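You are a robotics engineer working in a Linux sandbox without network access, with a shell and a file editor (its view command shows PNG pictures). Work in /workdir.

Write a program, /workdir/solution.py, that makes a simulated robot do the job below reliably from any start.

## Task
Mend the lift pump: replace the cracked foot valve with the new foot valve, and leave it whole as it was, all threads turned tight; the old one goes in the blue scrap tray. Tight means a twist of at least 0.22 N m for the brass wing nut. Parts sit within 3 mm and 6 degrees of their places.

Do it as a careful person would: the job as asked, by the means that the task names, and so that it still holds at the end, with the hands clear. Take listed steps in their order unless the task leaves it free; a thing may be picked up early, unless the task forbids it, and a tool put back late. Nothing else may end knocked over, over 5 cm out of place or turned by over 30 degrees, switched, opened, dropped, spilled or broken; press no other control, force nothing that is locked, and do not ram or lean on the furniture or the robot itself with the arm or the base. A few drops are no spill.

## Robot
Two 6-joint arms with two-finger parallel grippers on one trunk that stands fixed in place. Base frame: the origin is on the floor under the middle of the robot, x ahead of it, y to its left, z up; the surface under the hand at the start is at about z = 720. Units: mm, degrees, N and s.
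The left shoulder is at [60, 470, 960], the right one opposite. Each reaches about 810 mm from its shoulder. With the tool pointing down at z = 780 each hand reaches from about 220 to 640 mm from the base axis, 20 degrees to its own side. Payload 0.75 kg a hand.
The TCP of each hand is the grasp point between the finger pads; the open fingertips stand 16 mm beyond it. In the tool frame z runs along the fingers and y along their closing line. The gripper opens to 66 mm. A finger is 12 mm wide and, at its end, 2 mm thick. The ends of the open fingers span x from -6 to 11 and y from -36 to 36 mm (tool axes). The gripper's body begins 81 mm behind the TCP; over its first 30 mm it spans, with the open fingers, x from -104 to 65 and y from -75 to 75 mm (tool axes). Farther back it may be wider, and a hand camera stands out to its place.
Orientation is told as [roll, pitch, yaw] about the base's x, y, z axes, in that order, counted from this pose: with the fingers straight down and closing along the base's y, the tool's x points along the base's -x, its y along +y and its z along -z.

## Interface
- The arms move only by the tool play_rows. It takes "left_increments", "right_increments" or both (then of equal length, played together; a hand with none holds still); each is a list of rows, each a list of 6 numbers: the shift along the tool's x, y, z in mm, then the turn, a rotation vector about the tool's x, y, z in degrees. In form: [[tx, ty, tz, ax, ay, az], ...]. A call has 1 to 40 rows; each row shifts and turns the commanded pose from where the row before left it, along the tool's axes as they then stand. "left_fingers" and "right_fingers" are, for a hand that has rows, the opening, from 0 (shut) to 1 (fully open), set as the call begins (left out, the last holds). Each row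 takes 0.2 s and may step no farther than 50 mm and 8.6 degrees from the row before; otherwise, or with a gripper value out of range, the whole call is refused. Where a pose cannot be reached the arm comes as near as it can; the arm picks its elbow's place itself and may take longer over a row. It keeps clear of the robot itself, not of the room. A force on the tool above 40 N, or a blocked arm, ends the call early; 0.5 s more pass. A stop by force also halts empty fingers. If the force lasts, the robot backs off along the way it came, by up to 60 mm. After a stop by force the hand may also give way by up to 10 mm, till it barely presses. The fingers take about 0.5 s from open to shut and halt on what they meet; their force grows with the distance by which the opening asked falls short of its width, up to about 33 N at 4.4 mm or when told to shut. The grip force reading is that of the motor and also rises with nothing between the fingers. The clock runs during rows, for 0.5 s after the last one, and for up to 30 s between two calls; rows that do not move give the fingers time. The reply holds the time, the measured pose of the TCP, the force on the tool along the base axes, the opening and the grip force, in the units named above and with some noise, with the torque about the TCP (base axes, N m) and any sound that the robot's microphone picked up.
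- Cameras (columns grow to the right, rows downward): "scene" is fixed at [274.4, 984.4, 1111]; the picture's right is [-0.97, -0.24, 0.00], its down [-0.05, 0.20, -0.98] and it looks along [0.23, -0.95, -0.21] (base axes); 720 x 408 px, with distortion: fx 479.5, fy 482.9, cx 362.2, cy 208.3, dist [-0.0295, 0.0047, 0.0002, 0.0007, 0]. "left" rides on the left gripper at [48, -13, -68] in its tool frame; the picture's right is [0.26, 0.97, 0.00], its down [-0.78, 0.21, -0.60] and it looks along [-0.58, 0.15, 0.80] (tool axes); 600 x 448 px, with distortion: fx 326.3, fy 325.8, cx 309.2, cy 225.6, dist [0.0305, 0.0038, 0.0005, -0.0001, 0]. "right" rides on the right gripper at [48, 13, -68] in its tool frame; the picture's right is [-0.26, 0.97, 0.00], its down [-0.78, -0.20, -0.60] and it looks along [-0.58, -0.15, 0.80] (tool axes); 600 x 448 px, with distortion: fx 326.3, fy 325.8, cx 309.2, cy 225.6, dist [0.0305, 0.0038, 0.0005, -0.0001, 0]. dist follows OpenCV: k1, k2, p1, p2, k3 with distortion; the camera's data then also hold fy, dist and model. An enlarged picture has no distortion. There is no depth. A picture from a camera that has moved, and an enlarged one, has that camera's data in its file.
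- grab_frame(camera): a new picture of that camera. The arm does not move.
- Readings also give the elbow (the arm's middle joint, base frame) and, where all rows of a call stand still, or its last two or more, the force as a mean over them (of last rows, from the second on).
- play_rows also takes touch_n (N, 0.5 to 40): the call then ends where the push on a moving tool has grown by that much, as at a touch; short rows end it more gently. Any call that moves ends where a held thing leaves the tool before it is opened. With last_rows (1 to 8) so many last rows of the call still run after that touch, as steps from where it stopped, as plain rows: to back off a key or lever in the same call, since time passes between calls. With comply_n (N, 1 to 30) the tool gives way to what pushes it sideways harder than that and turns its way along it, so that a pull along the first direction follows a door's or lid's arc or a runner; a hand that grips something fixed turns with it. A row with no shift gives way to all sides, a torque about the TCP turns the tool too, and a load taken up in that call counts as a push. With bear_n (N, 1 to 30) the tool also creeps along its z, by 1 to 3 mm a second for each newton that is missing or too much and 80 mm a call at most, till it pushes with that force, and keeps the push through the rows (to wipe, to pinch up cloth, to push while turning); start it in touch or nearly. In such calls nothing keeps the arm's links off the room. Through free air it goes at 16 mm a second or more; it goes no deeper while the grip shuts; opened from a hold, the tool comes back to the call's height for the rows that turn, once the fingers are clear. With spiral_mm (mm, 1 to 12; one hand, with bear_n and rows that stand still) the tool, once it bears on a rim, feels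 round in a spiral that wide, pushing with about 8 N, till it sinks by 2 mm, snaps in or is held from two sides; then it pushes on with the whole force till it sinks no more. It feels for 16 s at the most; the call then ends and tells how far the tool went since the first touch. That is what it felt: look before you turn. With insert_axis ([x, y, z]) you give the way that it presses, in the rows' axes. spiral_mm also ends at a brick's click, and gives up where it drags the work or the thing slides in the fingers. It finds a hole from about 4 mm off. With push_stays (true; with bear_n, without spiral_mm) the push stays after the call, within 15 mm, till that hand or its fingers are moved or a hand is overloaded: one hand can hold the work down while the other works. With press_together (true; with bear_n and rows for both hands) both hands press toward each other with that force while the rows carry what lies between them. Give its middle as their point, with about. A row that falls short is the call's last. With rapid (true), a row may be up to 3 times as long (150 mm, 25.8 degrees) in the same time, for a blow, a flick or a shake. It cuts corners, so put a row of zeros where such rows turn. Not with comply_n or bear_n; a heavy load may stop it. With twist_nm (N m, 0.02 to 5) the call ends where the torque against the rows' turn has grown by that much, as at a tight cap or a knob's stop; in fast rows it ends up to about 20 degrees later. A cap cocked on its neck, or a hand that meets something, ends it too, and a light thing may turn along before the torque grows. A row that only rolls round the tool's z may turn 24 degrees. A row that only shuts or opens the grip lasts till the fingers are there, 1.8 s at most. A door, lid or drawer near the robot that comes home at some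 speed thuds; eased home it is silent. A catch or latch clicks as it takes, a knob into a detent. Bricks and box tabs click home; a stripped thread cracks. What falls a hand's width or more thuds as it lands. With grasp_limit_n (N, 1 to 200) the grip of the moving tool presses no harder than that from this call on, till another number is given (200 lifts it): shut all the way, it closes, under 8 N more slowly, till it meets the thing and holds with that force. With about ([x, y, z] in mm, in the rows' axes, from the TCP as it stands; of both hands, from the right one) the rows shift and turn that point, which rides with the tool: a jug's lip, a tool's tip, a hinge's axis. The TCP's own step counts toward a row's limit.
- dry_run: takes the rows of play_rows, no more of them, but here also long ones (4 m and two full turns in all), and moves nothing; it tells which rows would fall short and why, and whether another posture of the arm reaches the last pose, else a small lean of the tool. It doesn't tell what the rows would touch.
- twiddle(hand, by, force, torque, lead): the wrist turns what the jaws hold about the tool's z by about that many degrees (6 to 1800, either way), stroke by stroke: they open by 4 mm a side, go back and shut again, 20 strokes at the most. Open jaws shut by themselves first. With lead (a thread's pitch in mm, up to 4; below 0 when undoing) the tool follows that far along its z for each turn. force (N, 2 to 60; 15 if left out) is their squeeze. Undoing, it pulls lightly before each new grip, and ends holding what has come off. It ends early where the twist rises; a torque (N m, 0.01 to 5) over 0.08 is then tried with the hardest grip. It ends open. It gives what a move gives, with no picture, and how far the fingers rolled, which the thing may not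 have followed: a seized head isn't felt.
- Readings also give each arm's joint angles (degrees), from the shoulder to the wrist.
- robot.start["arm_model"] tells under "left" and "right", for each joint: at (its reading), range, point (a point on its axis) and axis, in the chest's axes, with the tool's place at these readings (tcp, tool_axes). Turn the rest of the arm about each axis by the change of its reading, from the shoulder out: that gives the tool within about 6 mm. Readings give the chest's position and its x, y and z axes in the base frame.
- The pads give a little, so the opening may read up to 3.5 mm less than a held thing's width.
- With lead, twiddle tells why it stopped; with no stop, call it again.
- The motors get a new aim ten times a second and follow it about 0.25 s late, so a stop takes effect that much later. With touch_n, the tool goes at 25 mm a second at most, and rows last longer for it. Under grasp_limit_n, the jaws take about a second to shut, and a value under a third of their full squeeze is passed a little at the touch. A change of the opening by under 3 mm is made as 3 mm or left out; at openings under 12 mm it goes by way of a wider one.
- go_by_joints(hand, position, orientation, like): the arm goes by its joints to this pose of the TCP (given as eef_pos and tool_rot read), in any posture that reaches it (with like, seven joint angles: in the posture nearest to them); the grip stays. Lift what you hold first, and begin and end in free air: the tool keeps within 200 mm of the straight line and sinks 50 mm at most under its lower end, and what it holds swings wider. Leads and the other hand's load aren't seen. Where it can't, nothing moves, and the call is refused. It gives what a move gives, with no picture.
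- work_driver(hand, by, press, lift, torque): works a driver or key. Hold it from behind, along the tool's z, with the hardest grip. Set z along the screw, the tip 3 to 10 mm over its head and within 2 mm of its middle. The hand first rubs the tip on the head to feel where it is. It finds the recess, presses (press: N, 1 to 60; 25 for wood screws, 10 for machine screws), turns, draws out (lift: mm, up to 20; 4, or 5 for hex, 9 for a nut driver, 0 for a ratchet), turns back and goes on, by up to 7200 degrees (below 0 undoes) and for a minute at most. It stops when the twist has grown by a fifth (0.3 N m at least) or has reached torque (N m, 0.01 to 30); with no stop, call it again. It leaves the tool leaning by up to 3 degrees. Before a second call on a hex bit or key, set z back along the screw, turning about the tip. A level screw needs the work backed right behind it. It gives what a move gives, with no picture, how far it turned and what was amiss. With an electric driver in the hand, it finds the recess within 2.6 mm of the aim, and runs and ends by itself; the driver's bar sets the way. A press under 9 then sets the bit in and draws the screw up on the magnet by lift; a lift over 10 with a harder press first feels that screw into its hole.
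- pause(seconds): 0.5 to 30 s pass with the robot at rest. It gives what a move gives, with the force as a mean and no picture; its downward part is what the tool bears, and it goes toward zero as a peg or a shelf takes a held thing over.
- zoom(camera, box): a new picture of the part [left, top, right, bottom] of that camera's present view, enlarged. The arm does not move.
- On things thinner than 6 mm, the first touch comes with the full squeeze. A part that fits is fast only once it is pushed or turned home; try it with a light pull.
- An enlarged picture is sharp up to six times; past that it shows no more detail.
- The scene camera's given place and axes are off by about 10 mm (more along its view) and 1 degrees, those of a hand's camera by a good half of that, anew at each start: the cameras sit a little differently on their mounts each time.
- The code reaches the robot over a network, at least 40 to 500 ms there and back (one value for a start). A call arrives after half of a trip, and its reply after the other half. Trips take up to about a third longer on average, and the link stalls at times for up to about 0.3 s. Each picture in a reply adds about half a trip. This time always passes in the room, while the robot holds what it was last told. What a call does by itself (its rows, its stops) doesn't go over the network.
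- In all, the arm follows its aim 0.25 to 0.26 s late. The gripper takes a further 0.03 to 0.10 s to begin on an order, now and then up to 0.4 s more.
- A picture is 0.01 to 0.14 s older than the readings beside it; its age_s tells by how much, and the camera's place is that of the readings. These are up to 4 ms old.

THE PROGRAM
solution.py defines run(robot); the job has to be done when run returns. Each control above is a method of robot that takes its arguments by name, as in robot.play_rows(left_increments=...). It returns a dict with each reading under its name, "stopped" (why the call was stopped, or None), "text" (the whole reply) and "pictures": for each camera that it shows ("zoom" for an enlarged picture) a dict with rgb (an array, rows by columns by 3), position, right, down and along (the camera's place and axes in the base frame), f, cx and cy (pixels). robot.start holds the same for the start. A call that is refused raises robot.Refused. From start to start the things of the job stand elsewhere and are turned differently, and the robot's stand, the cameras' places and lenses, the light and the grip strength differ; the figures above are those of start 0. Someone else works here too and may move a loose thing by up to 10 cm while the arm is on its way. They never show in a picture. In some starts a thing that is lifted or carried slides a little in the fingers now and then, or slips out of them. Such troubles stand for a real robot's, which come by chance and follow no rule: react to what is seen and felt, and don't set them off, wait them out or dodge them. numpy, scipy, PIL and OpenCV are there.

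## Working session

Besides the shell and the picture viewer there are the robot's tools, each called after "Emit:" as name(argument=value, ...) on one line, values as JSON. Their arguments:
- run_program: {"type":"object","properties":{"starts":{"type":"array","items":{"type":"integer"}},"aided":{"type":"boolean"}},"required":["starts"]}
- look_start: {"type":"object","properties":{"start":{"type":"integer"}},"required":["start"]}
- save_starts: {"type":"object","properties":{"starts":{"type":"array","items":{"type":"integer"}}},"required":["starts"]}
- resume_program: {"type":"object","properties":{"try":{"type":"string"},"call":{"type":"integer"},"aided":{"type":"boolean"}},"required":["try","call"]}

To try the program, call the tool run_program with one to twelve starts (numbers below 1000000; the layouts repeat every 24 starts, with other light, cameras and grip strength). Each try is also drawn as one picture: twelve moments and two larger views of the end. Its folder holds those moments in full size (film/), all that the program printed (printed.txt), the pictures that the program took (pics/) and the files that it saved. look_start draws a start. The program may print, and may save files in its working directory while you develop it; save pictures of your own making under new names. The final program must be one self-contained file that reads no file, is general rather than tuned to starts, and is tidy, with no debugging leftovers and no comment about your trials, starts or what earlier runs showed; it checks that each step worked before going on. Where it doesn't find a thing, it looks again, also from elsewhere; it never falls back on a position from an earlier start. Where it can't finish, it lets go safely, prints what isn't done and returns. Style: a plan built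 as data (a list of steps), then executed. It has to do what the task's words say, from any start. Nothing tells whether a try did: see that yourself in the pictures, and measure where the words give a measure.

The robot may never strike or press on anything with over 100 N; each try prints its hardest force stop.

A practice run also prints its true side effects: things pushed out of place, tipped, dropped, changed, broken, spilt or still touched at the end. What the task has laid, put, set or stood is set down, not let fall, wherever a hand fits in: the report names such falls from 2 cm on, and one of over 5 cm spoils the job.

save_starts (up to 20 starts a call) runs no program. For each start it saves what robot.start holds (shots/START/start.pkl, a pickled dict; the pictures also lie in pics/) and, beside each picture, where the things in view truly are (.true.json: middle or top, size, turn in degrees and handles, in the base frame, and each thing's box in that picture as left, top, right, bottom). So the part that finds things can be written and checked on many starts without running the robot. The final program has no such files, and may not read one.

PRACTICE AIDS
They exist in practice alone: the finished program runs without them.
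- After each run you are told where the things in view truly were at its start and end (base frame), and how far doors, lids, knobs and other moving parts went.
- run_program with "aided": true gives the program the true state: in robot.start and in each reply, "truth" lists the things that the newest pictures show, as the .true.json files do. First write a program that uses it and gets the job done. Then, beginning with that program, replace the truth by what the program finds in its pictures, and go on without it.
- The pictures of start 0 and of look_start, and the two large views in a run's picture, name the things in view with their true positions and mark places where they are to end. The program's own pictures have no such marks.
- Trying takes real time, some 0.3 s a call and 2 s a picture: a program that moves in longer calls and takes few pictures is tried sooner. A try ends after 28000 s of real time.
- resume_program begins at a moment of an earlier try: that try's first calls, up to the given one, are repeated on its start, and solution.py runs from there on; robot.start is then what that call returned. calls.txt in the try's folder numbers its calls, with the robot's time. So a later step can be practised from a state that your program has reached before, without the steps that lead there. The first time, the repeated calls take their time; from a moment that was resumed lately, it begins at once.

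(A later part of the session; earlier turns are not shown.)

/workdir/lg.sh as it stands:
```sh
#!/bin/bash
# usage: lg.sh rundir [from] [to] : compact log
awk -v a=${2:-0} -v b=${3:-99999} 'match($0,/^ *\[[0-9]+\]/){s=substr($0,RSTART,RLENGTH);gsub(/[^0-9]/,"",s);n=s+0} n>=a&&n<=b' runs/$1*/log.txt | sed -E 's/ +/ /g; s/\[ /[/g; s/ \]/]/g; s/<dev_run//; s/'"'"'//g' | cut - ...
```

```bash
cd /workdir && W=200 ./lg.sh 021 401 470 | cut -c1-190
```

```text
[402] t=694 move<travel<close_in tips [-39.52 177.31 53.98] yaw -120 q6 -120 lean 0.6 lag [0.11 0.19 0.78 -0.45 -0.71 0.48] F [2 -1 2] Tz 0.08 w 49.0
[403] LOOK sight [left nut] cam [-0.1 0.05 -0.75 0.14 0.27 -0.18] {left nut: (80, 59), base: (144, 60)} 0.1s
 left nut [-38.33 177.47 0. 150.99] tilt [0. 0.]
 truth brass wing nut [-38. 176.] z [0. 25.] yaw 150.0 tilt 0
[404] t=697 settle<adjust<close_in tips [-39.25 174.29 27.32] yaw -119 q6 -119 lean 0.5 lag [0.43 0.3 0.38 -0.3 -0.16 0.09] F [2 1 3] Tz 0.01 w 49.0
[405] t=700 settle<adjust<close_in tips [-39.51 176.12 26.3] yaw -119 q6 -119 lean 0.5 lag [0.32 0.07 0.65 -0.29 -0.72 0.17] F [-3 0 3] Tz 0.04 w 49.0
[406] t=703 settle<adjust<close_in tips [-36.26 179.25 27.74] yaw -119 q6 -119 lean 0.6 lag [0.49 0.23 0.54 -0.08 -0.08 -0.06] F [1 1 4] Tz 0.01 w 49.0
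[407] LOOK sight [left nut, base] cam [-0.07 -0.25 -0.16 -0.01 -0. -0.] {left nut: (92, 52), base: (102, 56)} 0.1s
 left nut [-38.31 177.69 0. 150.89] tilt [0. 0.]
 truth brass wing nut [-38. 176.] z [0. 25.] yaw 150.0 tilt 0
[408] t=706 settle<adjust<close_in tips [-38.54 176.3 26.58] yaw -119 q6 -119 lean 0.2 lag [0.34 0.06 0.75 -0.23 -0.45 -0.06] F [1 0 3] Tz 0.05 w 49.0
[409] t=708 settle<adjust<close_in tips [-38.67 178.66 27.25] yaw -119 q6 -119 lean 0.1 lag [0.47 0.2 0.54 -0.2 -0.27 0.03] F [2 1 2] Tz 0.04 w 49.0
[410] t=710 feel<close_in<take tips [-36.53 178.11 5.88] yaw -119 q6 -119 lean 0.2 lag [0.54 0.14 -0.11 -0.28 -0.41 0.2] F [-10 0 3] Tz 0.02 w 49.0
[411] t=711 grip<shut_on<take<start_nut tips [-35.43 177.51 5.36] yaw -119 q6 -119 lean 0.2 lag [0.54 -0.17 0.41 -0.47 -0.8 0.4] F [-9 0 3] Tz 0.08 w 17.8
[412] t=713 move<start_nut tips [-36.39 176.59 30.01] yaw -119 q6 -119 lean 0.4 lag [0.36 -1.36 0.7 -0.24 -0.28 0.05] F [8 0 -5] Tz 0.02 w 17.8
[413] LOOK check_hold [left nut, base] cam [0.08 -0.01 -0.06 0.01 0.03 0.01] {left nut: (88, 53), base: (72, 35)} 0.1s
 left nut [-36.84 175.26 24.68 150.72] tilt [0.86 0.15] hold [-1.45 0.16 21.37] [0.19 0.47]
 truth brass wing nut [-36. 174.] z [24. 50.] yaw 149.0 tilt 1
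[414] t=722 move<travel<start_nut tips [-0.58 51.11 188.55] yaw 50 q6 65 lean 0.8 lag [0.4 -0.17 -0.14 0.02 -0.34 0.45] F [-13 3 -1] Tz -0.1 w 17.8
[415] LOOK check_hold [left nut, head, base] cam [-0.37 0.62 0.58 -0.02 -0.03 0.14] {left nut: (83, 60), head: (131, 112), barrel: (0, 0), base: (89, 86)} 0.3s
 left nut [0.95 53.16 182.77 -41.16] tilt [-0.25 -0.37] hold [-1.62 0.21 21.7] [0.53 0.83]
 head [-0.31 0.01 140.18 0.4] tilt [-0.03 -0.06]
 truth brass wing nut [1. 52.] z [183. 208.] yaw -41.0 tilt 0
[416] t=725 settle<adjust<line_up tips [-0.07 52.06 172.2] yaw 51 q6 66 lean 0.8 lag [0.38 0.08 0.37 0.34 -0.14 -0.43] F [2 0 3] Tz 0.09 w 17.8
[417] t=728 settle<adjust<line_up tips [0.32 51.07 173.87] yaw 51 q6 65 lean 1.0 lag [0.52 -0.14 0.92 0.16 -0.53 -0.04] F [3 0 3] Tz 0.04 w 17.8
[418] t=730 settle<adjust<line_up tips [-1.72 50.71 172.09] yaw 51 q6 66 lean 1.1 lag [0.43 -0.08 0.6 0.3 -0.43 -0.33] F [3 0 2] Tz 0.07 w 17.8
[419] LOOK check_hold [left nut, head, base] cam [-0.18 -0.12 0.32 -0.03 0.03 -0.] {left nut: (77, 61), head: (137, 112), barrel: (0, 0), base: (81, 77)} 0.3s
 left nut [-0.61 52.39 165.77 -39.68] tilt [-0.09 0.06] hold [-1.88 0.16 22.01] [0.48 1.18]
 head [-0.56 -0.1 140.34 0.46] tilt [-0.01 -0.1]
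 truth brass wing nut [0. 51.] z [166. 192.] yaw -40.0 tilt 1
[420] t=733 feel<lower<start_nut tips [-1.24 50.77 166.77] yaw 51 q6 66 lean 1.1 lag [0.45 -0.05 0.84 0.26 -0.64 -0.21] F [1 1 4] Tz 0.1 w 17.8
[421] t=734 bear<lower<start_nut tips [-1.26 51.46 164.58] yaw 51 q6 66 lean 1.1 lag [0.21 0.52 0.74 -0.05 0.1 0.21] F [3 0 6] Tz 0.05 w 17.8
[422] t=736 bear<start_nut tips [-1.17 51.46 164.59] yaw 51 q6 66 lean 1.1 lag [0.11 0.57 1.08 0.01 -0.29 0.01] F [-1 0 8] Tz 0.03 w 17.8
[423] t=736 roll<turn<start_nut tips [-1.42 51.63 164.49] yaw 37 q6 51 lean 1.2 lag [0.13 0.56 1.09 0. -0.37 -0.59] F [-1 1 8] Tz 0.1 w 17.8
[424] t=738 bear<relax<comes_off<start_nut tips [-1.36 51.62 164.46] yaw 36 q6 51 lean 1.2 lag [0.11 -0.85 0.2 0.16 -0.3 0.2] F [-3 0 -1] Tz 0.04 w 17.8
[425] t=739 bear<comes_off<start_nut tips [-1.71 51.54 164.83] yaw 37 q6 51 lean 1.3 lag [0.15 -2.31 -0.78 0.2 -0.38 -0.01] F [-14 2 -19] Tz 0.01 w 17.8
[426] t=740 bear<relax<comes_off<start_nut tips [-1.67 51.55 164.74] yaw 37 q6 51 lean 1.3 lag [0.11 -0.8 0.1 0.16 -0.19 0.01] F [-4 0 -6] Tz 0.05 w 17.8
CKPT 11 call 426
===== 11 screw the left wing nut tight real 50
[427] t=741 bear<relax<regrip<screw_down tips [-1.67 51.55 164.74] yaw 37 q6 51 lean 1.3 lag [0.11 -0.81 0.14 0.16 -0.24 0.01] F [-4 0 -6] Tz 0.01 w 17.8
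[428] t=743 grip<regrip<screw_down tips [-2.19 51.44 165.09] yaw 37 q6 51 lean 1.4 lag [0.11 -0.77 0.13 0.09 -0.38 0.01] F [-4 1 -1] Tz 0.08 w 48.6
[429] LOOK sight_nut [left nut, head, base] cam [-0.26 -0.21 -0.11 -0.06 0. 0.05] {left nut: (99, 72), head: (156, 127), barrel: (0, 0), base: (79, 69)} 1.0s
 left nut [0.07 52.25 158.98 -52.73] tilt [-0.04 0.04]
 truth brass wing nut [0. 52.] z [159. 184.] yaw -53.0 tilt 0
[430] t=745 feel<regrip<screw_down tips [-0.04 52.06 163.94] yaw 37 q6 51 lean 0.2 lag [-0.18 -1.45 0.49 -0.12 -0.29 0.56] F [14 -4 -1] Tz -0.05 w 48.6
[431] t=746 grip<shut_on<regrip<screw_down tips [0.15 52.18 164.06] yaw 37 q6 51 lean 0.3 lag [-0.15 -1.39 0.4 -0.16 -0.16 0.57] F [15 -5 0] Tz -0.12 w 17.8
[432] t=749 roll<turn<screw_down tips [-0.84 52.25 163.63] yaw -142 q6 -127 lean 0.6 lag [-0.21 -1.36 0.28 -0.15 -0.1 -0.82] F [11 -4 0] Tz 0.14 w 17.8
[433] t=750 bear<relax<regrip<screw_down tips [-0.83 52.28 163.64] yaw -142 q6 -128 lean 0.5 lag [0.09 -0.81 0.14 0.22 -0.24 0.29] F [-4 1 0] Tz -0.09 w 17.8
[434] t=751 grip<regrip<screw_down tips [-1.53 52.47 163.7] yaw -142 q6 -127 lean 0.5 lag [0.12 -0.77 0.09 0.15 -0.39 0.18] F [-2 0 -2] Tz -0.04 w 48.6
[435] t=754 roll<regrip<screw_down tips [-1.32 51.36 164.91] yaw 39 q6 53 lean 0.4 lag [0.12 -0.82 0.41 -0.04 -0.83 0.23] F [-2 1 -2] Tz -0.09 w 48.6
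[436] LOOK sight_nut [left nut, head, base] cam [0.01 -0.2 -0.09 0.03 0.03 -0.] {left nut: (104, 74), head: (151, 121), barrel: (0, 0), base: (75, 66)} 1.0s
 left nut [0.09 52.16 158.63 128.36] tilt [-0. 0.01]
 truth brass wing nut [0. 52.] z [159. 184.] yaw 128.0 tilt 0
[437] t=756 feel<regrip<screw_down tips [1.21 51.59 165.17] yaw 38 q6 53 lean 0.2 lag [0.14 -0.13 0.02 -0.09 -0.61 -0.24] F [-10 2 0] Tz 0.1 w 48.6
[438] t=758 grip<shut_on<regrip<screw_down tips [0.44 52.46 164.86] yaw 38 q6 52 lean 0.1 lag [0.2 -0.13 -0.05 -0.07 -0.77 0.05] F [-10 3 1] Tz 0.01 w 17.8
[439] t=760 roll<turn<screw_down tips [-1.17 51.79 164.41] yaw -141 q6 -127 lean 0.4 lag [0.01 -0.22 0.02 -0.11 -1.12 -0.74] F [-14 3 1] Tz 0.13 w 17.8
[440] t=761 bear<relax<regrip<screw_down tips [-1.45 51.84 164.62] yaw -142 q6 -127 lean 0.4 lag [0.1 -0.81 0.19 0.18 -0.39 0.3] F [-11 3 -6] Tz 0.05 w 17.8
[441] t=762 grip<regrip<screw_down tips [-1.49 51.62 165.51] yaw -141 q6 -127 lean 0.5 lag [0.09 -0.83 0.4 0.15 -0.65 0.09] F [-10 3 -3] Tz -0.09 w 48.6
[442] t=765 roll<regrip<screw_down tips [-0.83 50.33 165.41] yaw 39 q6 53 lean 0.5 lag [0.11 -0.84 0.38 0.01 -0.45 0.79] F [2 -1 -1] Tz -0.06 w 48.6
[443] LOOK sight_nut [left nut, head, base] cam [-0.12 0.11 0. -0.02 0. -0.] {left nut: (101, 75), head: (141, 121), barrel: (0, 0), base: (75, 60)} 1.0s
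 left nut [-0.01 52.12 158.04 -52.61] tilt [-0.05 0.02]
 truth brass wing nut [0. 52.] z [158. 183.] yaw -53.0 tilt 0
[444] t=767 feel<regrip<screw_down tips [0.94 50.98 165.26] yaw 37 q6 52 lean 0.0 lag [0.01 -1.73 1.43 0.05 -1.09 -0.33] F [13 -4 1] Tz 0.09 w 48.6
[445] t=768 feel<regrip<screw_down tips [0.94 50.98 165.26] yaw 37 q6 52 lean 0.0 lag [0.01 -1.73 1.43 0.05 -1.09 -0.33] F [13 -4 0] Tz 0.08 w 48.6
[446] t=770 grip<shut_on<regrip<screw_down tips [0.24 52.39 164.67] yaw 37 q6 52 lean 0.2 lag [0.1 -1.62 1.12 0.17 -1. -0.31] F [12 -3 2] Tz -0.01 w 17.8
[447] t=772 roll<turn<screw_down tips [-0.99 52.58 164.22] yaw -142 q6 -128 lean 0.4 lag [0.11 -1.39 0.64 -0.07 -0.61 -0.82] F [7 -3 0] Tz 0.13 w 17.8
[448] t=773 bear<relax<regrip<screw_down tips [-1.11 52.6 164.23] yaw -142 q6 -128 lean 0.3 lag [0.1 -0.84 0.21 0.18 -0.35 0.3] F [-5 1 1] Tz 0.01 w 17.8
[449] t=775 grip<regrip<screw_down tips [-2.15 52.54 164.11] yaw -142 q6 -128 lean 0.3 lag [0.07 -0.84 0.18 0.16 -0.58 0.09] F [-4 1 -3] Tz -0.07 w 48.6
[450] t=777 roll<regrip<screw_down tips [-0.82 50.91 164.22] yaw 38 q6 52 lean 0.3 lag [0.07 -0.85 0.22 -0.01 -0.34 0.52] F [1 0 -2] Tz -0.08 w 48.6
[451] LOOK sight_nut [left nut, head, base] cam [0.01 0.05 -0.04 -0. -0.01 0.] {left nut: (100, 74), head: (152, 128), barrel: (0, 0), base: (79, 65)} 1.0s
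 left nut [0.06 52.12 157.48 127.58] tilt [-0.01 0.02]
 truth brass wing nut [0. 52.] z [157. 182.] yaw 127.0 tilt 0
[452] t=780 grip<shut_on<regrip<screw_down tips [-1.25 50.93 164.26] yaw 38 q6 52 lean 0.4 lag [0.11 -0.85 0.21 -0.14 -0.44 0.24] F [10 -2 2] Tz 0.03 w 17.8
[453] t=782 roll<turn<screw_down tips [0.43 53.66 164.1] yaw -141 q6 -127 lean 0.6 lag [0.27 -0.83 0.14 0.15 0.05 -0.49] F [-5 1 0] Tz 0.07 w 17.8
[454] t=783 bear<relax<regrip<screw_down tips [0.52 53.54 164.02] yaw -141 q6 -127 lean 0.6 lag [0.1 -0.82 0.14 0.15 -0.21 0.24] F [-3 2 0] Tz -0.14 w 17.8
[455] t=785 grip<regrip<screw_down tips [-0.4 53.65 163.9] yaw -141 q6 -127 lean 0.5 lag [0.12 -0.81 0.11 0.07 -0.42 0.21] F [-6 2 -2] Tz 0.01 w 48.6
[456] t=787 roll<regrip<screw_down tips [0.61 52.1 165.69] yaw 38 q6 52 lean 0.4 lag [0.11 -0.81 0.46 -0.08 -0.68 0.84] F [-1 1 -1] Tz -0.12 w 48.6
[457] LOOK sight_nut [left nut, head, base] cam [-0. 0.02 -0.02 -0.01 -0. 0.01] {left nut: (104, 81), head: (139, 117), barrel: (0, 0), base: (74, 62)} 1.0s
 left nut [0.03 52.13 156.86 -52.28] tilt [-0.01 0.03]
 truth brass wing nut [0. 52.] z [157. 182.] yaw -52.0 tilt 0
[458] t=789 feel<regrip<screw_down tips [0.08 50.67 161.72] yaw 38 q6 52 lean 0.2 lag [0.35 -0.3 0.99 -0.12 -0.72 -0.08] F [-2 0 3] Tz 0.13 w 48.6
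[459] t=791 grip<shut_on<regrip<screw_down tips [-0.11 51.77 160.82] yaw 38 q6 52 lean 0.3 lag [0.39 -0.35 0.91 0.05 -0.71 -0.01] F [5 -1 6] Tz 0.06 w 17.8
[460] t=793 roll<turn<screw_down tips [-0.74 52.42 160.31] yaw -141 q6 -127 lean 0.2 lag [0.37 -0.36 0.82 0.08 -0.63 -0.78] F [0 1 4] Tz 0.1 w 17.8
[461] t=794 bear<relax<regrip<screw_down tips [-0.7 52.42 160.31] yaw -142 q6 -127 lean 0.2 lag [0.11 -0.83 0.18 0.15 -0.28 0.27] F [-5 1 -4] Tz -0.17 w 17.8
[462] t=796 grip<regrip<screw_down tips [-1.92 52.87 160.03] yaw -141 q6 -127 lean 0.5 lag [0.13 -0.87 0.19 0.14 -0.62 0.08] F [-6 2 -2] Tz -0.08 w 48.6
[463] t=798 roll<regrip<screw_down tips [0.47 51.7 160.14] yaw 38 q6 52 lean 0.2 lag [0.16 -0.86 0.2 0.08 -0.12 0.81] F [5 -1 -1] Tz -0.08 w 48.6
[464] LOOK sight_nut [left nut, head, base] cam [-0.04 0.07 -0.03 0.01 -0. 0.] {left nut: (108, 76), head: (141, 111), barrel: (0, 0), base: (76, 64)} 1.0s
 left nut [0.02 52.11 156.21 128.59] tilt [-0.03 0.03]
 truth brass wing nut [0. 52.] z [156. 181.] yaw 128.0 tilt 0
[465] t=801 grip<shut_on<regrip<screw_down tips [-0.03 52.13 160.08] yaw 38 q6 53 lean 0.3 lag [0.2 -0.84 0.13 0.06 -0.21 0.32] F [8 -2 1] Tz 0.1 w 17.8
[466] t=803 roll<turn<screw_down tips [-0.9 52.54 159.96] yaw -141 q6 -126 lean 0.3 lag [0.17 -0.84 0.11 0.04 -0.24 -0.68] F [-1 0 0] Tz 0.1 w 17.8
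[467] t=804 bear<relax<regrip<screw_down tips [-0.8 52.53 159.93] yaw -141 q6 -126 lean 0.3 lag [0.11 -0.83 0.17 0.17 -0.25 0.24] F [-6 1 -1] Tz 0.03 w 17.8
[468] t=806 grip<regrip<screw_down tips [-1.57 52.66 159.72] yaw -141 q6 -126 lean 0.5 lag [0.11 -0.85 0.17 0.14 -0.44 0.24] F [-5 1 -3] Tz 0.01 w 48.6
[469] t=808 roll<regrip<screw_down tips [-1.22 52.08 159.82] yaw 39 q6 54 lean 0.6 lag [0.11 -0.85 0.18 0.16 -0.53 0.68] F [-2 1 -2] Tz -0.08 w 48.6
[470] LOOK sight_nut [left nut, head, base] cam [-0.06 -0.09 0.05 0.01 -0.04 -0.] {left nut: (103, 76), head: (146, 113), barrel: (0, 0), base: (77, 67)} 0.9s
 left nut [0.02 52.19 155.73 -51.37] tilt [-0.01 0.02]
 truth brass wing nut [0. 52.] z [156. 181.] yaw -52.0 tilt 0
```

```bash
cd /workdir; W=200 ./lg.sh 021 490 640 | grep -v "relax<regrip\|grip<regrip\|roll<regrip\|feel<regrip\|shut_on<regrip" | cut -c1-170 | head -150
```

```text
[490] t=843 roll<turn<screw_down tips [-0.61 52.98 159.96] yaw -139 q6 -125 lean 0.6 lag [0.13 -0.87 0.18 0.07 -0.31 -0.6] F [0 0 -1] Tz 0.1 w 17.8
[494] LOOK sight_nut [left nut, head, base] cam [-0.02 -0.02 0.09 -0.01 0. 0.] {left nut: (106, 77), head: (145, 115), barrel: (0, 0), base: (80, 70)} 1.0s
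 left nut [-0.01 52.05 153.17 -48.57] tilt [-0.04 0.04]
 truth brass wing nut [0. 52.] z [153. 178.] yaw -49.0 tilt 0
[497] t=856 roll<turn<screw_down tips [-1.48 52.05 158.] yaw -138 q6 -124 lean 0.2 lag [0.29 -1.4 0.38 0.13 -0.36 -0.25] F [13 -3 -1] Tz 0.1 w 17.8
[501] LOOK sight_nut [left nut, head, base] cam [0.06 -0.13 -0.07 -0.02 0.02 0.01] {left nut: (102, 77), head: (143, 112), barrel: (0, 0), base: (85, 75)} 1.0s
 left nut [0.02 52.08 152.51 131.37] tilt [0. 0.02]
 truth brass wing nut [0. 52.] z [153. 178.] yaw 131.0 tilt 0
[504] t=869 roll<turn<screw_down tips [-1.35 51.64 158.75] yaw -139 q6 -124 lean 0.7 lag [-0.23 -0.19 0.07 -0.37 -1.21 -0.12] F [-14 2 3] Tz 0.17 w 17.8
[508] LOOK sight_nut [left nut, head, base] cam [-0.09 -0.05 -0.01 -0. -0.01 -0.01] {left nut: (99, 77), head: (150, 124), barrel: (0, 0), base: (82, 76)} 1.0s
 left nut [-0.01 52.04 151.89 -49.65] tilt [0.02 -0.01]
 truth brass wing nut [0. 52.] z [152. 177.] yaw -50.0 tilt 0
[511] t=882 roll<turn<screw_down tips [-0.97 52.76 156.13] yaw -140 q6 -125 lean 0.4 lag [0.11 -0.81 0.5 -0.1 -0.41 -0.34] F [10 -2 2] Tz 0.13 w 17.8
[515] LOOK sight_nut [left nut, head, base] cam [-0.01 0.01 -0.13 -0.05 -0.04 0.02] {left nut: (102, 73), head: (146, 101), barrel: (0, 0), base: (82, 71)} 1.0s
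 left nut [-0.12 51.95 151.57 131.32] tilt [-0.02 -0.]
 truth brass wing nut [0. 52.] z [151. 176.] yaw 131.0 tilt 0
[517] t=895 roll<turn<screw_down tips [-0.27 52.89 156.99] yaw -138 q6 -124 lean 0.4 lag [0.13 -0.85 0.36 0.18 -0.34 -0.46] F [5 -1 1] Tz 0.13 w 17.8
[521] LOOK sight_nut [left nut, base] cam [-0.04 0.17 -0.07 0.01 -0.01 -0.01] {left nut: (95, 72), head: (155, 62), barrel: (0, 0), base: (91, 80)} 0.9s
 left nut [-0.29 51.78 151.23 -48.61] tilt [-0.06 0.04]
 truth brass wing nut [0. 52.] z [151. 176.] yaw -49.0 tilt 0
[523] t=910 roll<turn<screw_down tips [-0.48 53.35 158.] yaw -137 q6 -122 lean 0.3 lag [0.15 -0.83 0.34 0.18 -0.57 -0.77] F [-2 1 0] Tz 0.27 w 16.8
[527] LOOK sight_nut [left nut, base] cam [0.26 0.2 -0.25 0.04 -0.02 -0.01] {left nut: (93, 82), head: (158, 57), barrel: (0, 0), base: (89, 76)} 1.0s
 left nut [-0.01 51.75 151.23 158.65] tilt [0.07 0.01]
 truth brass wing nut [0. 52.] z [150. 175.] yaw 159.0 tilt 0
 [532] play_rows: stopped in row 6 (left hand): the torque grew by the amount asked; the commanded pose is now the measured one
[532] t=924 roll<turn<screw_down tips [-1.37 51.7 158.1] yaw 20 q6 34 lean 0.2 lag [0. 0. 0. 0. 0. 0.] F [3 -1 4] Tz -0.06 w 16.8 stopped in row 6 (left hand): the torque
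[533] t=924 roll<turn<is_tight<screw_down tips [-1.5 51.67 158.08] yaw 17 q6 31 lean 0.3 lag [0.04 0. -0.01 -0.11 -0.01 -1.11] F [-2 0 2] Tz 0.39 w 16.8
[534] t=925 roll<turn<is_tight<screw_down tips [-1.55 51.68 158.07] yaw 13 q6 27 lean 0.3 lag [0.08 0. -0.01 -0.2 -0.01 -1.09] F [-4 1 1] Tz 0.33 w 16.8
[535] t=926 roll<turn<is_tight<screw_down tips [-1.71 51.8 158.17] yaw 9 q6 23 lean 0.4 lag [0.1 0. 0.01 -0.24 -0.09 -0.92] F [-10 2 -3] Tz 0.31 w 16.8
[536] t=927 roll<turn<is_tight<screw_down tips [-1.83 51.82 158.17] yaw 5 q6 19 lean 0.4 lag [0.09 0.01 -0. -0.22 -0.09 -0.72] F [-4 0 1] Tz 0.26 w 16.8
[537] t=928 roll<turn<is_tight<screw_down tips [-1.84 51.93 158.18] yaw 1 q6 15 lean 0.3 lag [0.1 0.01 -0.01 -0.22 -0.09 -0.72] F [-1 -1 0] Tz 0.29 w 16.8
[538] t=929 roll<turn<is_tight<screw_down tips [-1.89 51.96 158.17] yaw -3 q6 11 lean 0.4 lag [0.1 0.01 -0. -0.22 -0.1 -0.82] F [-2 0 1] Tz 0.34 w 16.8
[539] t=930 roll<turn<is_tight<screw_down tips [-1.92 52.06 158.07] yaw -7 q6 7 lean 0.3 lag [0.1 0. -0.01 -0.21 -0.1 -0.78] F [-7 2 0] Tz 0.33 w 16.8
[540] t=931 roll<turn<is_tight<screw_down tips [-1.93 52.2 158.08] yaw -11 q6 3 lean 0.3 lag [0.11 0. -0.01 -0.19 -0.1 -1.01] F [-1 -1 -1] Tz 0.37 w 16.8
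[541] t=932 roll<turn<is_tight<screw_down tips [-1.95 52.31 158.08] yaw -15 q6 -1 lean 0.3 lag [0.12 0.01 -0.02 -0.2 -0.1 -0.91] F [-4 1 0] Tz 0.38 w 16.8
[542] t=933 roll<turn<is_tight<screw_down tips [-2.08 52.39 158.15] yaw -19 q6 -5 lean 0.4 lag [0.17 0.02 -0.03 -0.31 -0.12 -0.71] F [-6 1 -1] Tz 0.39 w 16.8
[543] t=934 roll<turn<is_tight<screw_down tips [-1.99 52.5 158.08] yaw -23 q6 -9 lean 0.3 lag [0.1 0. -0.01 -0.11 -0.11 -1.32] F [-1 0 0] Tz 0.45 w 16.8
[544] t=934 roll<turn<is_tight<screw_down tips [-2. 52.58 158.08] yaw -27 q6 -13 lean 0.3 lag [0.14 0.01 -0.02 -0.19 -0.1 -1.] F [-7 1 0] Tz 0.38 w 17.1
[545] t=935 roll<turn<is_tight<screw_down tips [-1.93 52.75 158.07] yaw -31 q6 -17 lean 0.4 lag [0.18 0. -0.01 -0.25 -0.1 -0.94] F [-8 2 0] Tz 0.4 w 17.1
[546] t=936 roll<turn<is_tight<screw_down tips [-2.02 52.76 158.1] yaw -35 q6 -20 lean 0.4 lag [0.16 -0.06 0.1 -0.21 -0.25 -1.32] F [-12 2 -2] Tz 0.38 w 17.1
[547] t=937 roll<turn<is_tight<screw_down tips [-1.89 52.92 158.] yaw -39 q6 -25 lean 0.4 lag [0.18 -0.06 0.08 -0.21 -0.19 -1.11] F [4 -1 1] Tz 0.34 w 17.1
[548] t=938 roll<turn<is_tight<screw_down tips [-1.8 53.03 157.89] yaw -43 q6 -29 lean 0.3 lag [0.19 -0.03 0. -0.22 -0.08 -1.] F [10 -3 5] Tz 0.32 w 17.1
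[549] t=939 roll<turn<is_tight<screw_down tips [-1.78 53.2 157.9] yaw -47 q6 -33 lean 0.3 lag [0.18 -0.02 -0. -0.16 -0.08 -0.84] F [-1 0 2] Tz 0.33 w 17.1
[550] t=940 roll<turn<is_tight<screw_down tips [-1.71 53.09 157.99] yaw -51 q6 -36 lean 0.3 lag [0.2 -0.02 0.01 -0.23 -0.07 -1.53] F [-1 -1 2] Tz 0.67 w 17.1
[551] t=941 roll<turn<is_tight<screw_down tips [-1.7 52.69 158.09] yaw -54 q6 -39 lean 0.3 lag [0.15 -0.01 0.02 -0.22 -0.06 -2.61] F [-9 0 -4] Tz 1.23 w 17.8
[552] t=942 bear<relax<back_off<screw_down tips [-1.59 52.48 158.16] yaw -53 q6 -38 lean 0.4 lag [0.14 -0.79 0.12 0.04 -0.19 -0.81] F [8 -2 -2] Tz 0.38 w 17.5
[553] t=943 grip<back_off<screw_down tips [-1.23 51.6 158.04] yaw -53 q6 -39 lean 0.7 lag [0.17 -0.82 0.14 -0.24 -0.05 -0.11] F [6 -3 -1] Tz 0.04 w 48.6
[554] t=945 move<back_off<screw_down tips [-1.52 51.3 195.63] yaw -53 q6 -39 lean 1.1 lag [0.12 -0.71 -1.09 0.03 0.6 0.07] F [-1 0 -5] Tz -0.03 w 48.6
[555] LOOK sight_nut [left nut, head, barrel, base] cam [0.57 0.4 0.5 0.14 -0.14 -0.05] {left nut: (71, 53), head: (87, 44), barrel: (65, 47), base: (205, 187)} 1.0s
 left nut [-0.18 52.2 151.64 70.92] tilt [-0.02 0.01]
 truth brass wing nut [0. 52.] z [150. 175.] yaw 71.0 tilt 0
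CKPT 12 call 555
===== 12 start the right wing nut real 311
[556] t=952 move<travel<close_in tips [-132.84 -118.66 51.5] yaw -148 q6 -108 lean 0.8 lag [0.13 -0.01 0.79 0.5 0.35 -0.37] F [2 0 3] Tz -0.04 w 48.6
[557] LOOK sight [right nut] cam [-0.13 -0.2 0. -0.06 0.08 -0.01] {right nut: (85, 63), base: (0, 0)} 0.1s
 right nut [-135.73 -115.18 0. 122.76] tilt [0. 0.]
 truth brass wing nut [-134. -114.] z [0. 25.] yaw 122.0 tilt 0
[558] t=955 settle<adjust<close_in tips [-134.44 -112.69 28.73] yaw -147 q6 -107 lean 0.3 lag [-0.16 0.44 0.38 0.6 -0.04 -0.27] F [0 0 4] Tz -0.09 w 48.6
[559] t=958 settle<adjust<close_in tips [-134.95 -116.29 28.71] yaw -147 q6 -108 lean 0.2 lag [-0.28 0.49 0.63 0.68 -0.2 -0.73] F [0 -2 4] Tz 0.1 w 48.6
[560] LOOK sight [right nut] cam [-0.01 -0.05 0.09 0.01 0.01 0.] {right nut: (94, 56), base: (0, 0)} 0.1s
 right nut [-135.83 -115.44 0. 122.39] tilt [0. 0.]
 truth brass wing nut [-134. -114.] z [0. 25.] yaw 122.0 tilt 0
[561] t=960 feel<close_in<take tips [-135.94 -114.78 3.53] yaw -147 q6 -108 lean 0.2 lag [-0.26 0.27 0.65 1.03 -0.18 -0.94] F [-2 1 4] Tz 0.08 w 48.6
[562] t=962 grip<shut_on<take<start_nut tips [-135.48 -115.56 3.61] yaw -147 q6 -108 lean 0.1 lag [-0.29 0.3 0.62 1.01 0.08 -1.04] F [-1 2 4] Tz -0.03 w 17.8
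[563] t=963 move<start_nut tips [-135.82 -114.92 27.49] yaw -147 q6 -108 lean 0.1 lag [-0.22 -1.1 0.59 0.86 0.2 -0.62] F [8 -7 -6] Tz 0.06 w 17.8
[564] LOOK check_hold [right nut] cam [0. 0. -0.01 -0. -0. -0.] {right nut: (96, 64), base: (0, 0)} 0.1s
 right nut [-136.26 -115.34 24.17 121.91] tilt [1.08 -0.06] hold [-0.61 0.12 19.33] [0.91 0.54]
 truth brass wing nut [-134. -114.] z [24. 49.] yaw 122.0 tilt 0
[566] t=973 move<travel<start_nut tips [-2.02 -55.22 187.73] yaw 36 q6 60 lean 1.6 lag [-0.33 0.39 -0.38 0.21 0.12 -0.06] F [-17 8 -3] Tz -0.06 w 17.8
[567] LOOK check_hold [right nut, head, barrel, base] cam [-0.38 0.01 0.14 -0.11 0.08 0.06] {right nut: (94, 67), head: (46, 33), barrel: (64, 61), base: (247, 223)} 0.2s
 right nut [-1.44 -54.76 184.29 -55.04] tilt [0.41 0.38] hold [-0.53 0.18 19.42] [0.92 0.48]
 head [-0.52 1.68 140.14 3.39] tilt [-0.01 0.09]
 truth brass wing nut [-1. -55.] z [184. 210.] yaw -55.0 tilt 1
[568] t=976 settle<adjust<line_up tips [-0.91 -53.78 170.21] yaw 36 q6 61 lean 0.9 lag [0.19 0.55 0.22 0.59 0.15 -0.83] F [2 -1 3] Tz 0.08 w 17.8
[569] t=979 settle<adjust<line_up tips [-0.5 -53.65 171.55] yaw 35 q6 60 lean 1.1 lag [0.15 0.51 0.45 0.44 -0.01 -0.75] F [2 0 3] Tz 0.09 w 17.8
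[570] t=982 settle<adjust<line_up tips [0.79 -52.18 170.08] yaw 36 q6 60 lean 1.1 lag [0.28 0.22 0.83 0.32 -0.11 -0.6] F [4 0 3] Tz 0.06 w 17.8
[571] LOOK check_hold [right nut, head, barrel, base] cam [-0.14 -0.15 0.15 0.01 0.03 0.] {right nut: (89, 67), head: (48, 28), barrel: (79, 74), base: (261, 237)} 0.3s
 right nut [1.07 -51.81 166.47 -55.3] tilt [0.07 0.05] hold [-0.53 0.21 19.38] [0.98 0.44]
 head [-0.35 1.71 140.25 3.61] tilt [-0. 0.08]
 truth brass wing nut [1. -52.] z [167. 192.] yaw -55.0 tilt 1
[572] t=985 settle<adjust<line_up tips [-1.06 -52.43 169.47] yaw 36 q6 60 lean 1.1 lag [0.18 0.35 0.36 0.49 0.12 -0.48] F [-2 1 3] Tz 0.12 w 17.8
[573] t=988 settle<adjust<line_up tips [1.14 -52.14 171.96] yaw 36 q6 61 lean 1.1 lag [0.27 -0.08 1.42 0.51 -0.57 -0.49] F [2 0 3] Tz 0.09 w 17.8
[574] t=990 settle<adjust<line_up tips [-1.4 -54.32 169.54] yaw 36 q6 61 lean 1.1 lag [0.09 0.15 0.71 0.34 0.02 -0.87] F [2 -1 3] Tz 0.08 w 17.8
[575] LOOK check_hold [right nut, barrel, base] cam [0.03 0.24 -0.04 0.06 -0.04 -0.05] {right nut: (87, 64), head: (44, 19), barrel: (78, 73), base: (266, 242)} 0.5s
 right nut [-0.92 -53.76 165.91 -59.18] tilt [-0.13 0.34] hold [-0.69 0.18 19.76] [1.02 0.56]
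 truth brass wing nut [-1. -54.] z [165. 191.] yaw -59.0 tilt 1
[576] t=994 settle<adjust<line_up tips [-1.1 -52.67 169.58] yaw 40 q6 65 lean 1.4 lag [0.11 0.06 0.61 0.28 0.01 -0.53] F [4 -2 2] Tz 0.07 w 17.8
[577] t=997 settle<adjust<line_up tips [1.5 -51.81 174.55] yaw 41 q6 65 lean 1.0 lag [0.25 -0.02 1.46 0.33 -0.51 -0.79] F [2 0 3] Tz 0.09 w 17.8
[578] t=999 settle<adjust<line_up tips [-1.36 -51.1 170.32] yaw 40 q6 65 lean 1.1 lag [0.25 0.36 0.49 0.5 -0.05 -0.6] F [4 -1 3] Tz 0.03 w 17.8
[579] LOOK check_hold [right nut, head, barrel, base] cam [-0.08 -0.38 0.07 -0.11 -0.01 -0.02] {right nut: (91, 70), head: (40, 26), barrel: (72, 68), base: (262, 240)} 0
 right nut [-0.88 -50.66 166.29 -55.46] tilt [-0.31 -0.29] hold [-0.77 0.1 19.83] [1.2 0.69]
 head [0.91 2.02 140.34 1.97] tilt [-0. 0.11]
 truth brass wing nut [-1. -51.] z [166. 192.] yaw -55.0 tilt 1
[580] t=1002 settle<adjust<line_up tips [-0.13 -52.26 171.54] yaw 40 q6 65 lean 1.3 lag [0.31 0.39 0.51 0.41 0.02 -0.45] F [2 0 3] Tz 0.04 w 17.8
[581] t=1004 feel<lower<start_nut tips [-0. -52.55 166.02] yaw 40 q6 65 lean 1.3 lag [0.27 0.43 0.96 0.44 -0.43 -0.42] F [10 -3 8] Tz 0.05 w 17.8
[582] t=1006 bear<lower<start_nut tips [0.03 -52.44 165.76] yaw 40 q6 65 lean 1.2 lag [-0.04 1.13 0.85 0.15 0.27 -0.17] F [2 -1 7] Tz 0.05 w 17.8
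[583] t=1011 circle<start_nut tips [-0.07 -51.33 165.9] yaw 41 q6 65 lean 1.1 lag [0.27 -0.24 0.8 0.43 -0.04 -0.15] F [15 -6 6] Tz -0.02 w 17.8
[584] t=1013 bear<start_nut tips [-0.44 -51.09 165.89] yaw 41 q6 65 lean 1.4 lag [-0.02 0.88 1.37 0.12 -0.33 -0.17] F [-10 5 7] Tz 0.01 w 17.8
[585] t=1014 roll<turn<start_nut tips [0.4 -50.31 165.71] yaw 27 q6 51 lean 1.2 lag [0.06 0.88 1.33 0.2 -0.18 -1.05] F [-9 4 6] Tz 0.13 w 17.8
[586] t=1015 bear<relax<comes_off<start_nut tips [0.47 -50.96 169.3] yaw 27 q6 51 lean 1.3 lag [-0.02 -0.46 0.93 0.12 -0.66 -0.18] F [-3 2 0] Tz -0.1 w 17.8
[587] t=1016 bear<comes_off<start_nut tips [2.94 -52.63 178.82] yaw 27 q6 51 lean 0.8 lag [-0.02 -1.68 0.43 0.39 -0.54 -0.17] F [1 0 -5] Tz 0.0 w 17.8
[588] t=1018 feel<comes_off<start_nut tips [0.53 -51.3 203.27] yaw 27 q6 51 lean 1.3 lag [-0.01 -0.94 0.06 0.05 -0.08 -0.11] F [-5 3 -5] Tz -0.04 w 17.8
[589] LOOK check_hold [right nut, head, barrel, base] cam [0.03 0.04 -0.21 0.06 0.01 0.07] {right nut: (94, 72), head: (78, 41), barrel: (62, 59), base: (213, 196)} 0.3s
 right nut [1.09 -50.82 199.25 -69.36] tilt [-0.08 0.58] hold [-1. 0.15 20.15] [1.08 0.97]
 head [0. 1.01 140.17 2.6] tilt [-0.01 0.06]
 truth brass wing nut [1. -51.] z [199. 225.] yaw -69.0 tilt 1
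[590] t=1022 settle<adjust<line_up tips [-0.87 -52.91 171.13] yaw 41 q6 66 lean 1.7 lag [0.24 0.12 0.92 0.5 -0.4 -0.73] F [0 1 2] Tz 0.08 w 17.8
[591] LOOK check_hold [right nut, head, barrel, base] cam [0.12 0.2 0.12 0.05 0.01 -0.05] {right nut: (90, 67), head: (56, 31), barrel: (70, 68), base: (252, 226)} 0.3s
 right nut [-0.39 -52.05 167.14 -55.02] tilt [0.34 -0.11] hold [-0.88 0.09 19.96] [0.97 0.9]
 head [-0.21 0.51 140.08 1.14] tilt [0.02 0.03]
 truth brass wing nut [-1. -53.] z [167. 193.] yaw -55.0 tilt 2
[592] t=1024 feel<lower<start_nut tips [-0.4 -53.42 166.21] yaw 41 q6 66 lean 1.6 lag [0.19 0.06 1.59 0.53 -0.91 -0.71] F [1 0 5] Tz 0.03 w 17.8
[593] t=1025 bear<lower<start_nut tips [-0.43 -53.31 166.11] yaw 41 q6 66 lean 1.7 lag [-0.08 0.76 1.5 0.21 -0.4 -0.26] F [-10 4 6] Tz 0.03 w 17.8
[594] t=1027 bear<start_nut tips [-0.86 -52.98 166.1] yaw 41 q6 66 lean 1.8 lag [-0.08 0.88 1.29 0.22 -0.33 -0.39] F [-9 3 5] Tz 0.05 w 17.8
[595] t=1028 roll<turn<start_nut tips [0.35 -51.7 165.94] yaw 26 q6 51 lean 1.7 lag [0.03 0.85 1.31 0.41 -0.21 -0.8] F [-2 1 7] Tz 0.08 w 17.8
[596] t=1029 bear<relax<comes_off<start_nut tips [0.67 -51.81 165.94] yaw 26 q6 51 lean 1.6 lag [-0.07 -0.56 0.36 0.35 -0.05 -0.12] F [15 -7 4] Tz 0.08 w 17.8
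[597] t=1030 bear<comes_off<start_nut tips [2.35 -53.58 177.61] yaw 26 q6 51 lean 0.7 lag [-0.03 -0.91 -0.66 0.2 0.16 -0.38] F [8 -4 -2] Tz 0.01 w 17.8
[598] t=1032 feel<comes_off<start_nut tips [0.12 -51.07 197.25] yaw 26 q6 51 lean 1.5 lag [-0.07 0.49 -0.5 0.35 0.13 -0.34] F [-16 9 -4] Tz -0.01 w 17.8
[599] LOOK check_hold [right nut, head, barrel, base] cam [0.03 -0.02 -0.18 -0.06 0.02 0.03] {right nut: (93, 73), head: (73, 37), barrel: (68, 67), base: (222, 202)} 0.2
 right nut [0.64 -50.66 193.63 -69.72] tilt [0.2 0.31] hold [-0.76 0.01 19.79] [0.74 1.3]
 head [0.16 1.08 140.16 2.17] tilt [-0. 0.04]
 truth brass wing nut [0. -51.] z [193. 220.] yaw -70.0 tilt 2
[600] t=1035 settle<adjust<line_up tips [-0.8 -52.35 171.76] yaw 41 q6 66 lean 1.5 lag [0.24 0.26 0.79 0.52 -0.39 -0.53] F [-2 1 2] Tz 0.1 w 17.8
[601] LOOK check_hold [right nut, barrel, base] cam [0.1 0.26 0.2 0.06 -0.02 -0.05] {right nut: (93, 70), head: (49, 20), barrel: (75, 72), base: (259, 231)} 0.5s
 right nut [-0.15 -51.6 167.83 -55.39] tilt [-0.06 0.05] hold [-0.83 -0.05 19.87] [0.78 1.35]
 truth brass wing nut [0. -53.] z [168. 194.] yaw -55.0 tilt 1
[602] t=1038 feel<lower<start_nut tips [0.04 -52.62 166.21] yaw 41 q6 66 lean 1.3 lag [0.2 0.25 1.35 0.59 -0.76 -0.56] F [10 -4 10] Tz 0.07 w 17.8
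[603] t=1039 bear<lower<start_nut tips [-0.04 -52.52 166.17] yaw 41 q6 66 lean 1.5 lag [-0.06 0.78 1.56 0.18 -0.55 -0.15] F [-10 4 6] Tz 0.05 w 17.8
[604] t=1041 bear<start_nut tips [-0.12 -52.52 166.17] yaw 41 q6 66 lean 1.5 lag [-0.09 0.96 1.23 0.24 -0.25 -0.26] F [-1 1 8] Tz 0.02 w 17.8
[605] t=1042 roll<turn<start_nut tips [2.1 -51.21 165.92] yaw 11 q6 36 lean 1.2 lag [0.12 0.93 1.24 0.3 0.09 -0.87] F [-6 4 7] Tz 0.13 w 17.8
[606] t=1043 bear<relax<comes_off<start_nut tips [2.18 -51.24 165.92] yaw 11 q6 36 lean 1.1 lag [-0.06 -0.48 0.31 0.31 -0.16 -0.04] F [11 -5 5] Tz -0.12 w 17.8
[607] t=1044 bear<comes_off<start_nut tips [4.71 -53.51 176.36] yaw 11 q6 36 lean 0.4 lag [-0.11 -1.53 0.34 0.39 -0.57 -0.34] F [1 -1 -5] Tz 0.03 w 17.8
[608] t=1046 feel<comes_off<start_nut tips [1.44 -51.1 193.5] yaw 11 q6 36 lean 1.3 lag [-0.07 0.29 -0.75 0.18 0.35 -0.31] F [-13 6 -4] Tz 0.07 w 17.8
[609] LOOK check_hold [right nut, barrel, base] cam [0.22 -0.09 0.08 -0. -0.05 0.03] {right nut: (90, 60), head: (101, 33), barrel: (57, 57), base: (198, 183)} 0.4s
 right nut [1.83 -50.42 189.28 -84.46] tilt [1.28 0.26] hold [-0.66 0.43 20.1] [-0.11 0.54]
 truth brass wing nut [2. -51.] z [190. 216.] yaw -85.0 tilt 2
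[610] t=1050 settle<adjust<line_up tips [-0.28 -51.99 170.58] yaw 41 q6 66 lean 0.3 lag [0.44 0.47 0.2 -0.05 0.09 0.27] F [3 0 2] Tz -0.07 w 17.8
[611] t=1053 settle<adjust<line_up tips [-0.21 -52.99 170.34] yaw 41 q6 66 lean 0.6 lag [0.36 0.35 0.23 0.08 0.14 0.06] F [0 1 3] Tz -0.07 w 17.8
[612] LOOK check_hold [right nut, barrel, base] cam [-0.24 0.18 0.06 0.05 0.03 -0.06] {right nut: (86, 66), head: (49, 21), barrel: (71, 70), base: (257, 229)} 0.5s
 right nut [0.23 -52.55 166.86 -55.2] tilt [-0.24 -0.04] hold [-0.45 0.19 19.5] [0.08 0.7]
 truth brass wing nut [0. -53.] z [167. 192.] yaw -55.0 tilt 0
[613] t=1055 feel<lower<start_nut tips [0.93 -53.47 166.17] yaw 41 q6 66 lean 0.4 lag [0.37 0.43 0.73 0.06 -0.19 0.07] F [2 -1 5] Tz -0.11 w 17.8
[614] t=1056 bear<lower<start_nut tips [0.54 -53.15 166.09] yaw 41 q6 66 lean 0.7 lag [-0.01 0.88 1.03 0.23 -0.15 -0.3] F [-8 4 6] Tz 0.01 w 17.8
[615] t=1058 bear<start_nut tips [0.46 -53.16 166.08] yaw 41 q6 66 lean 0.7 lag [0.03 1.08 0.67 0.07 0.28 -0.21] F [0 0 8] Tz 0.02 w 17.8
[616] t=1059 roll<turn<start_nut tips [1.43 -50.54 165.83] yaw -19 q6 7 lean 1.3 lag [0.19 0.89 0.98 0.51 -0.11 -0.68] F [-8 5 5] Tz 0.09 w 17.8
[617] t=1060 bear<relax<comes_off<start_nut tips [0.59 -50.15 166.11] yaw -19 q6 7 lean 1.6 lag [0.03 -0.59 0.23 0.2 -0.38 -0.12] F [-8 4 -2] Tz -0.06 w 17.8
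[618] t=1062 bear<comes_off<start_nut tips [3.91 -51.14 177.08] yaw -19 q6 7 lean 1.1 lag [0.07 -1.58 0.21 0.37 -0.43 -0.21] F [1 0 -6] Tz -0.08 w 17.8
[619] t=1064 feel<comes_off<start_nut tips [0.72 -49.55 197.53] yaw -18 q6 7 lean 1.7 lag [0.08 -1.02 -0.6 0.24 0.32 -0.3] F [-1 0 -6] Tz -0.07 w 17.8
[620] LOOK check_hold [right nut, head, base] cam [-0.36 -0.79 0.29 -0.09 0.1 0.06] {right nut: (90, 56), head: (168, 87), barrel: (6, 4), base: (116, 98)} 0.4s
 right nut [1.08 -49.79 193.13 -114.84] tilt [0.7 -0.32] hold [-0.77 0.04 19.76] [0.32 1.24]
```

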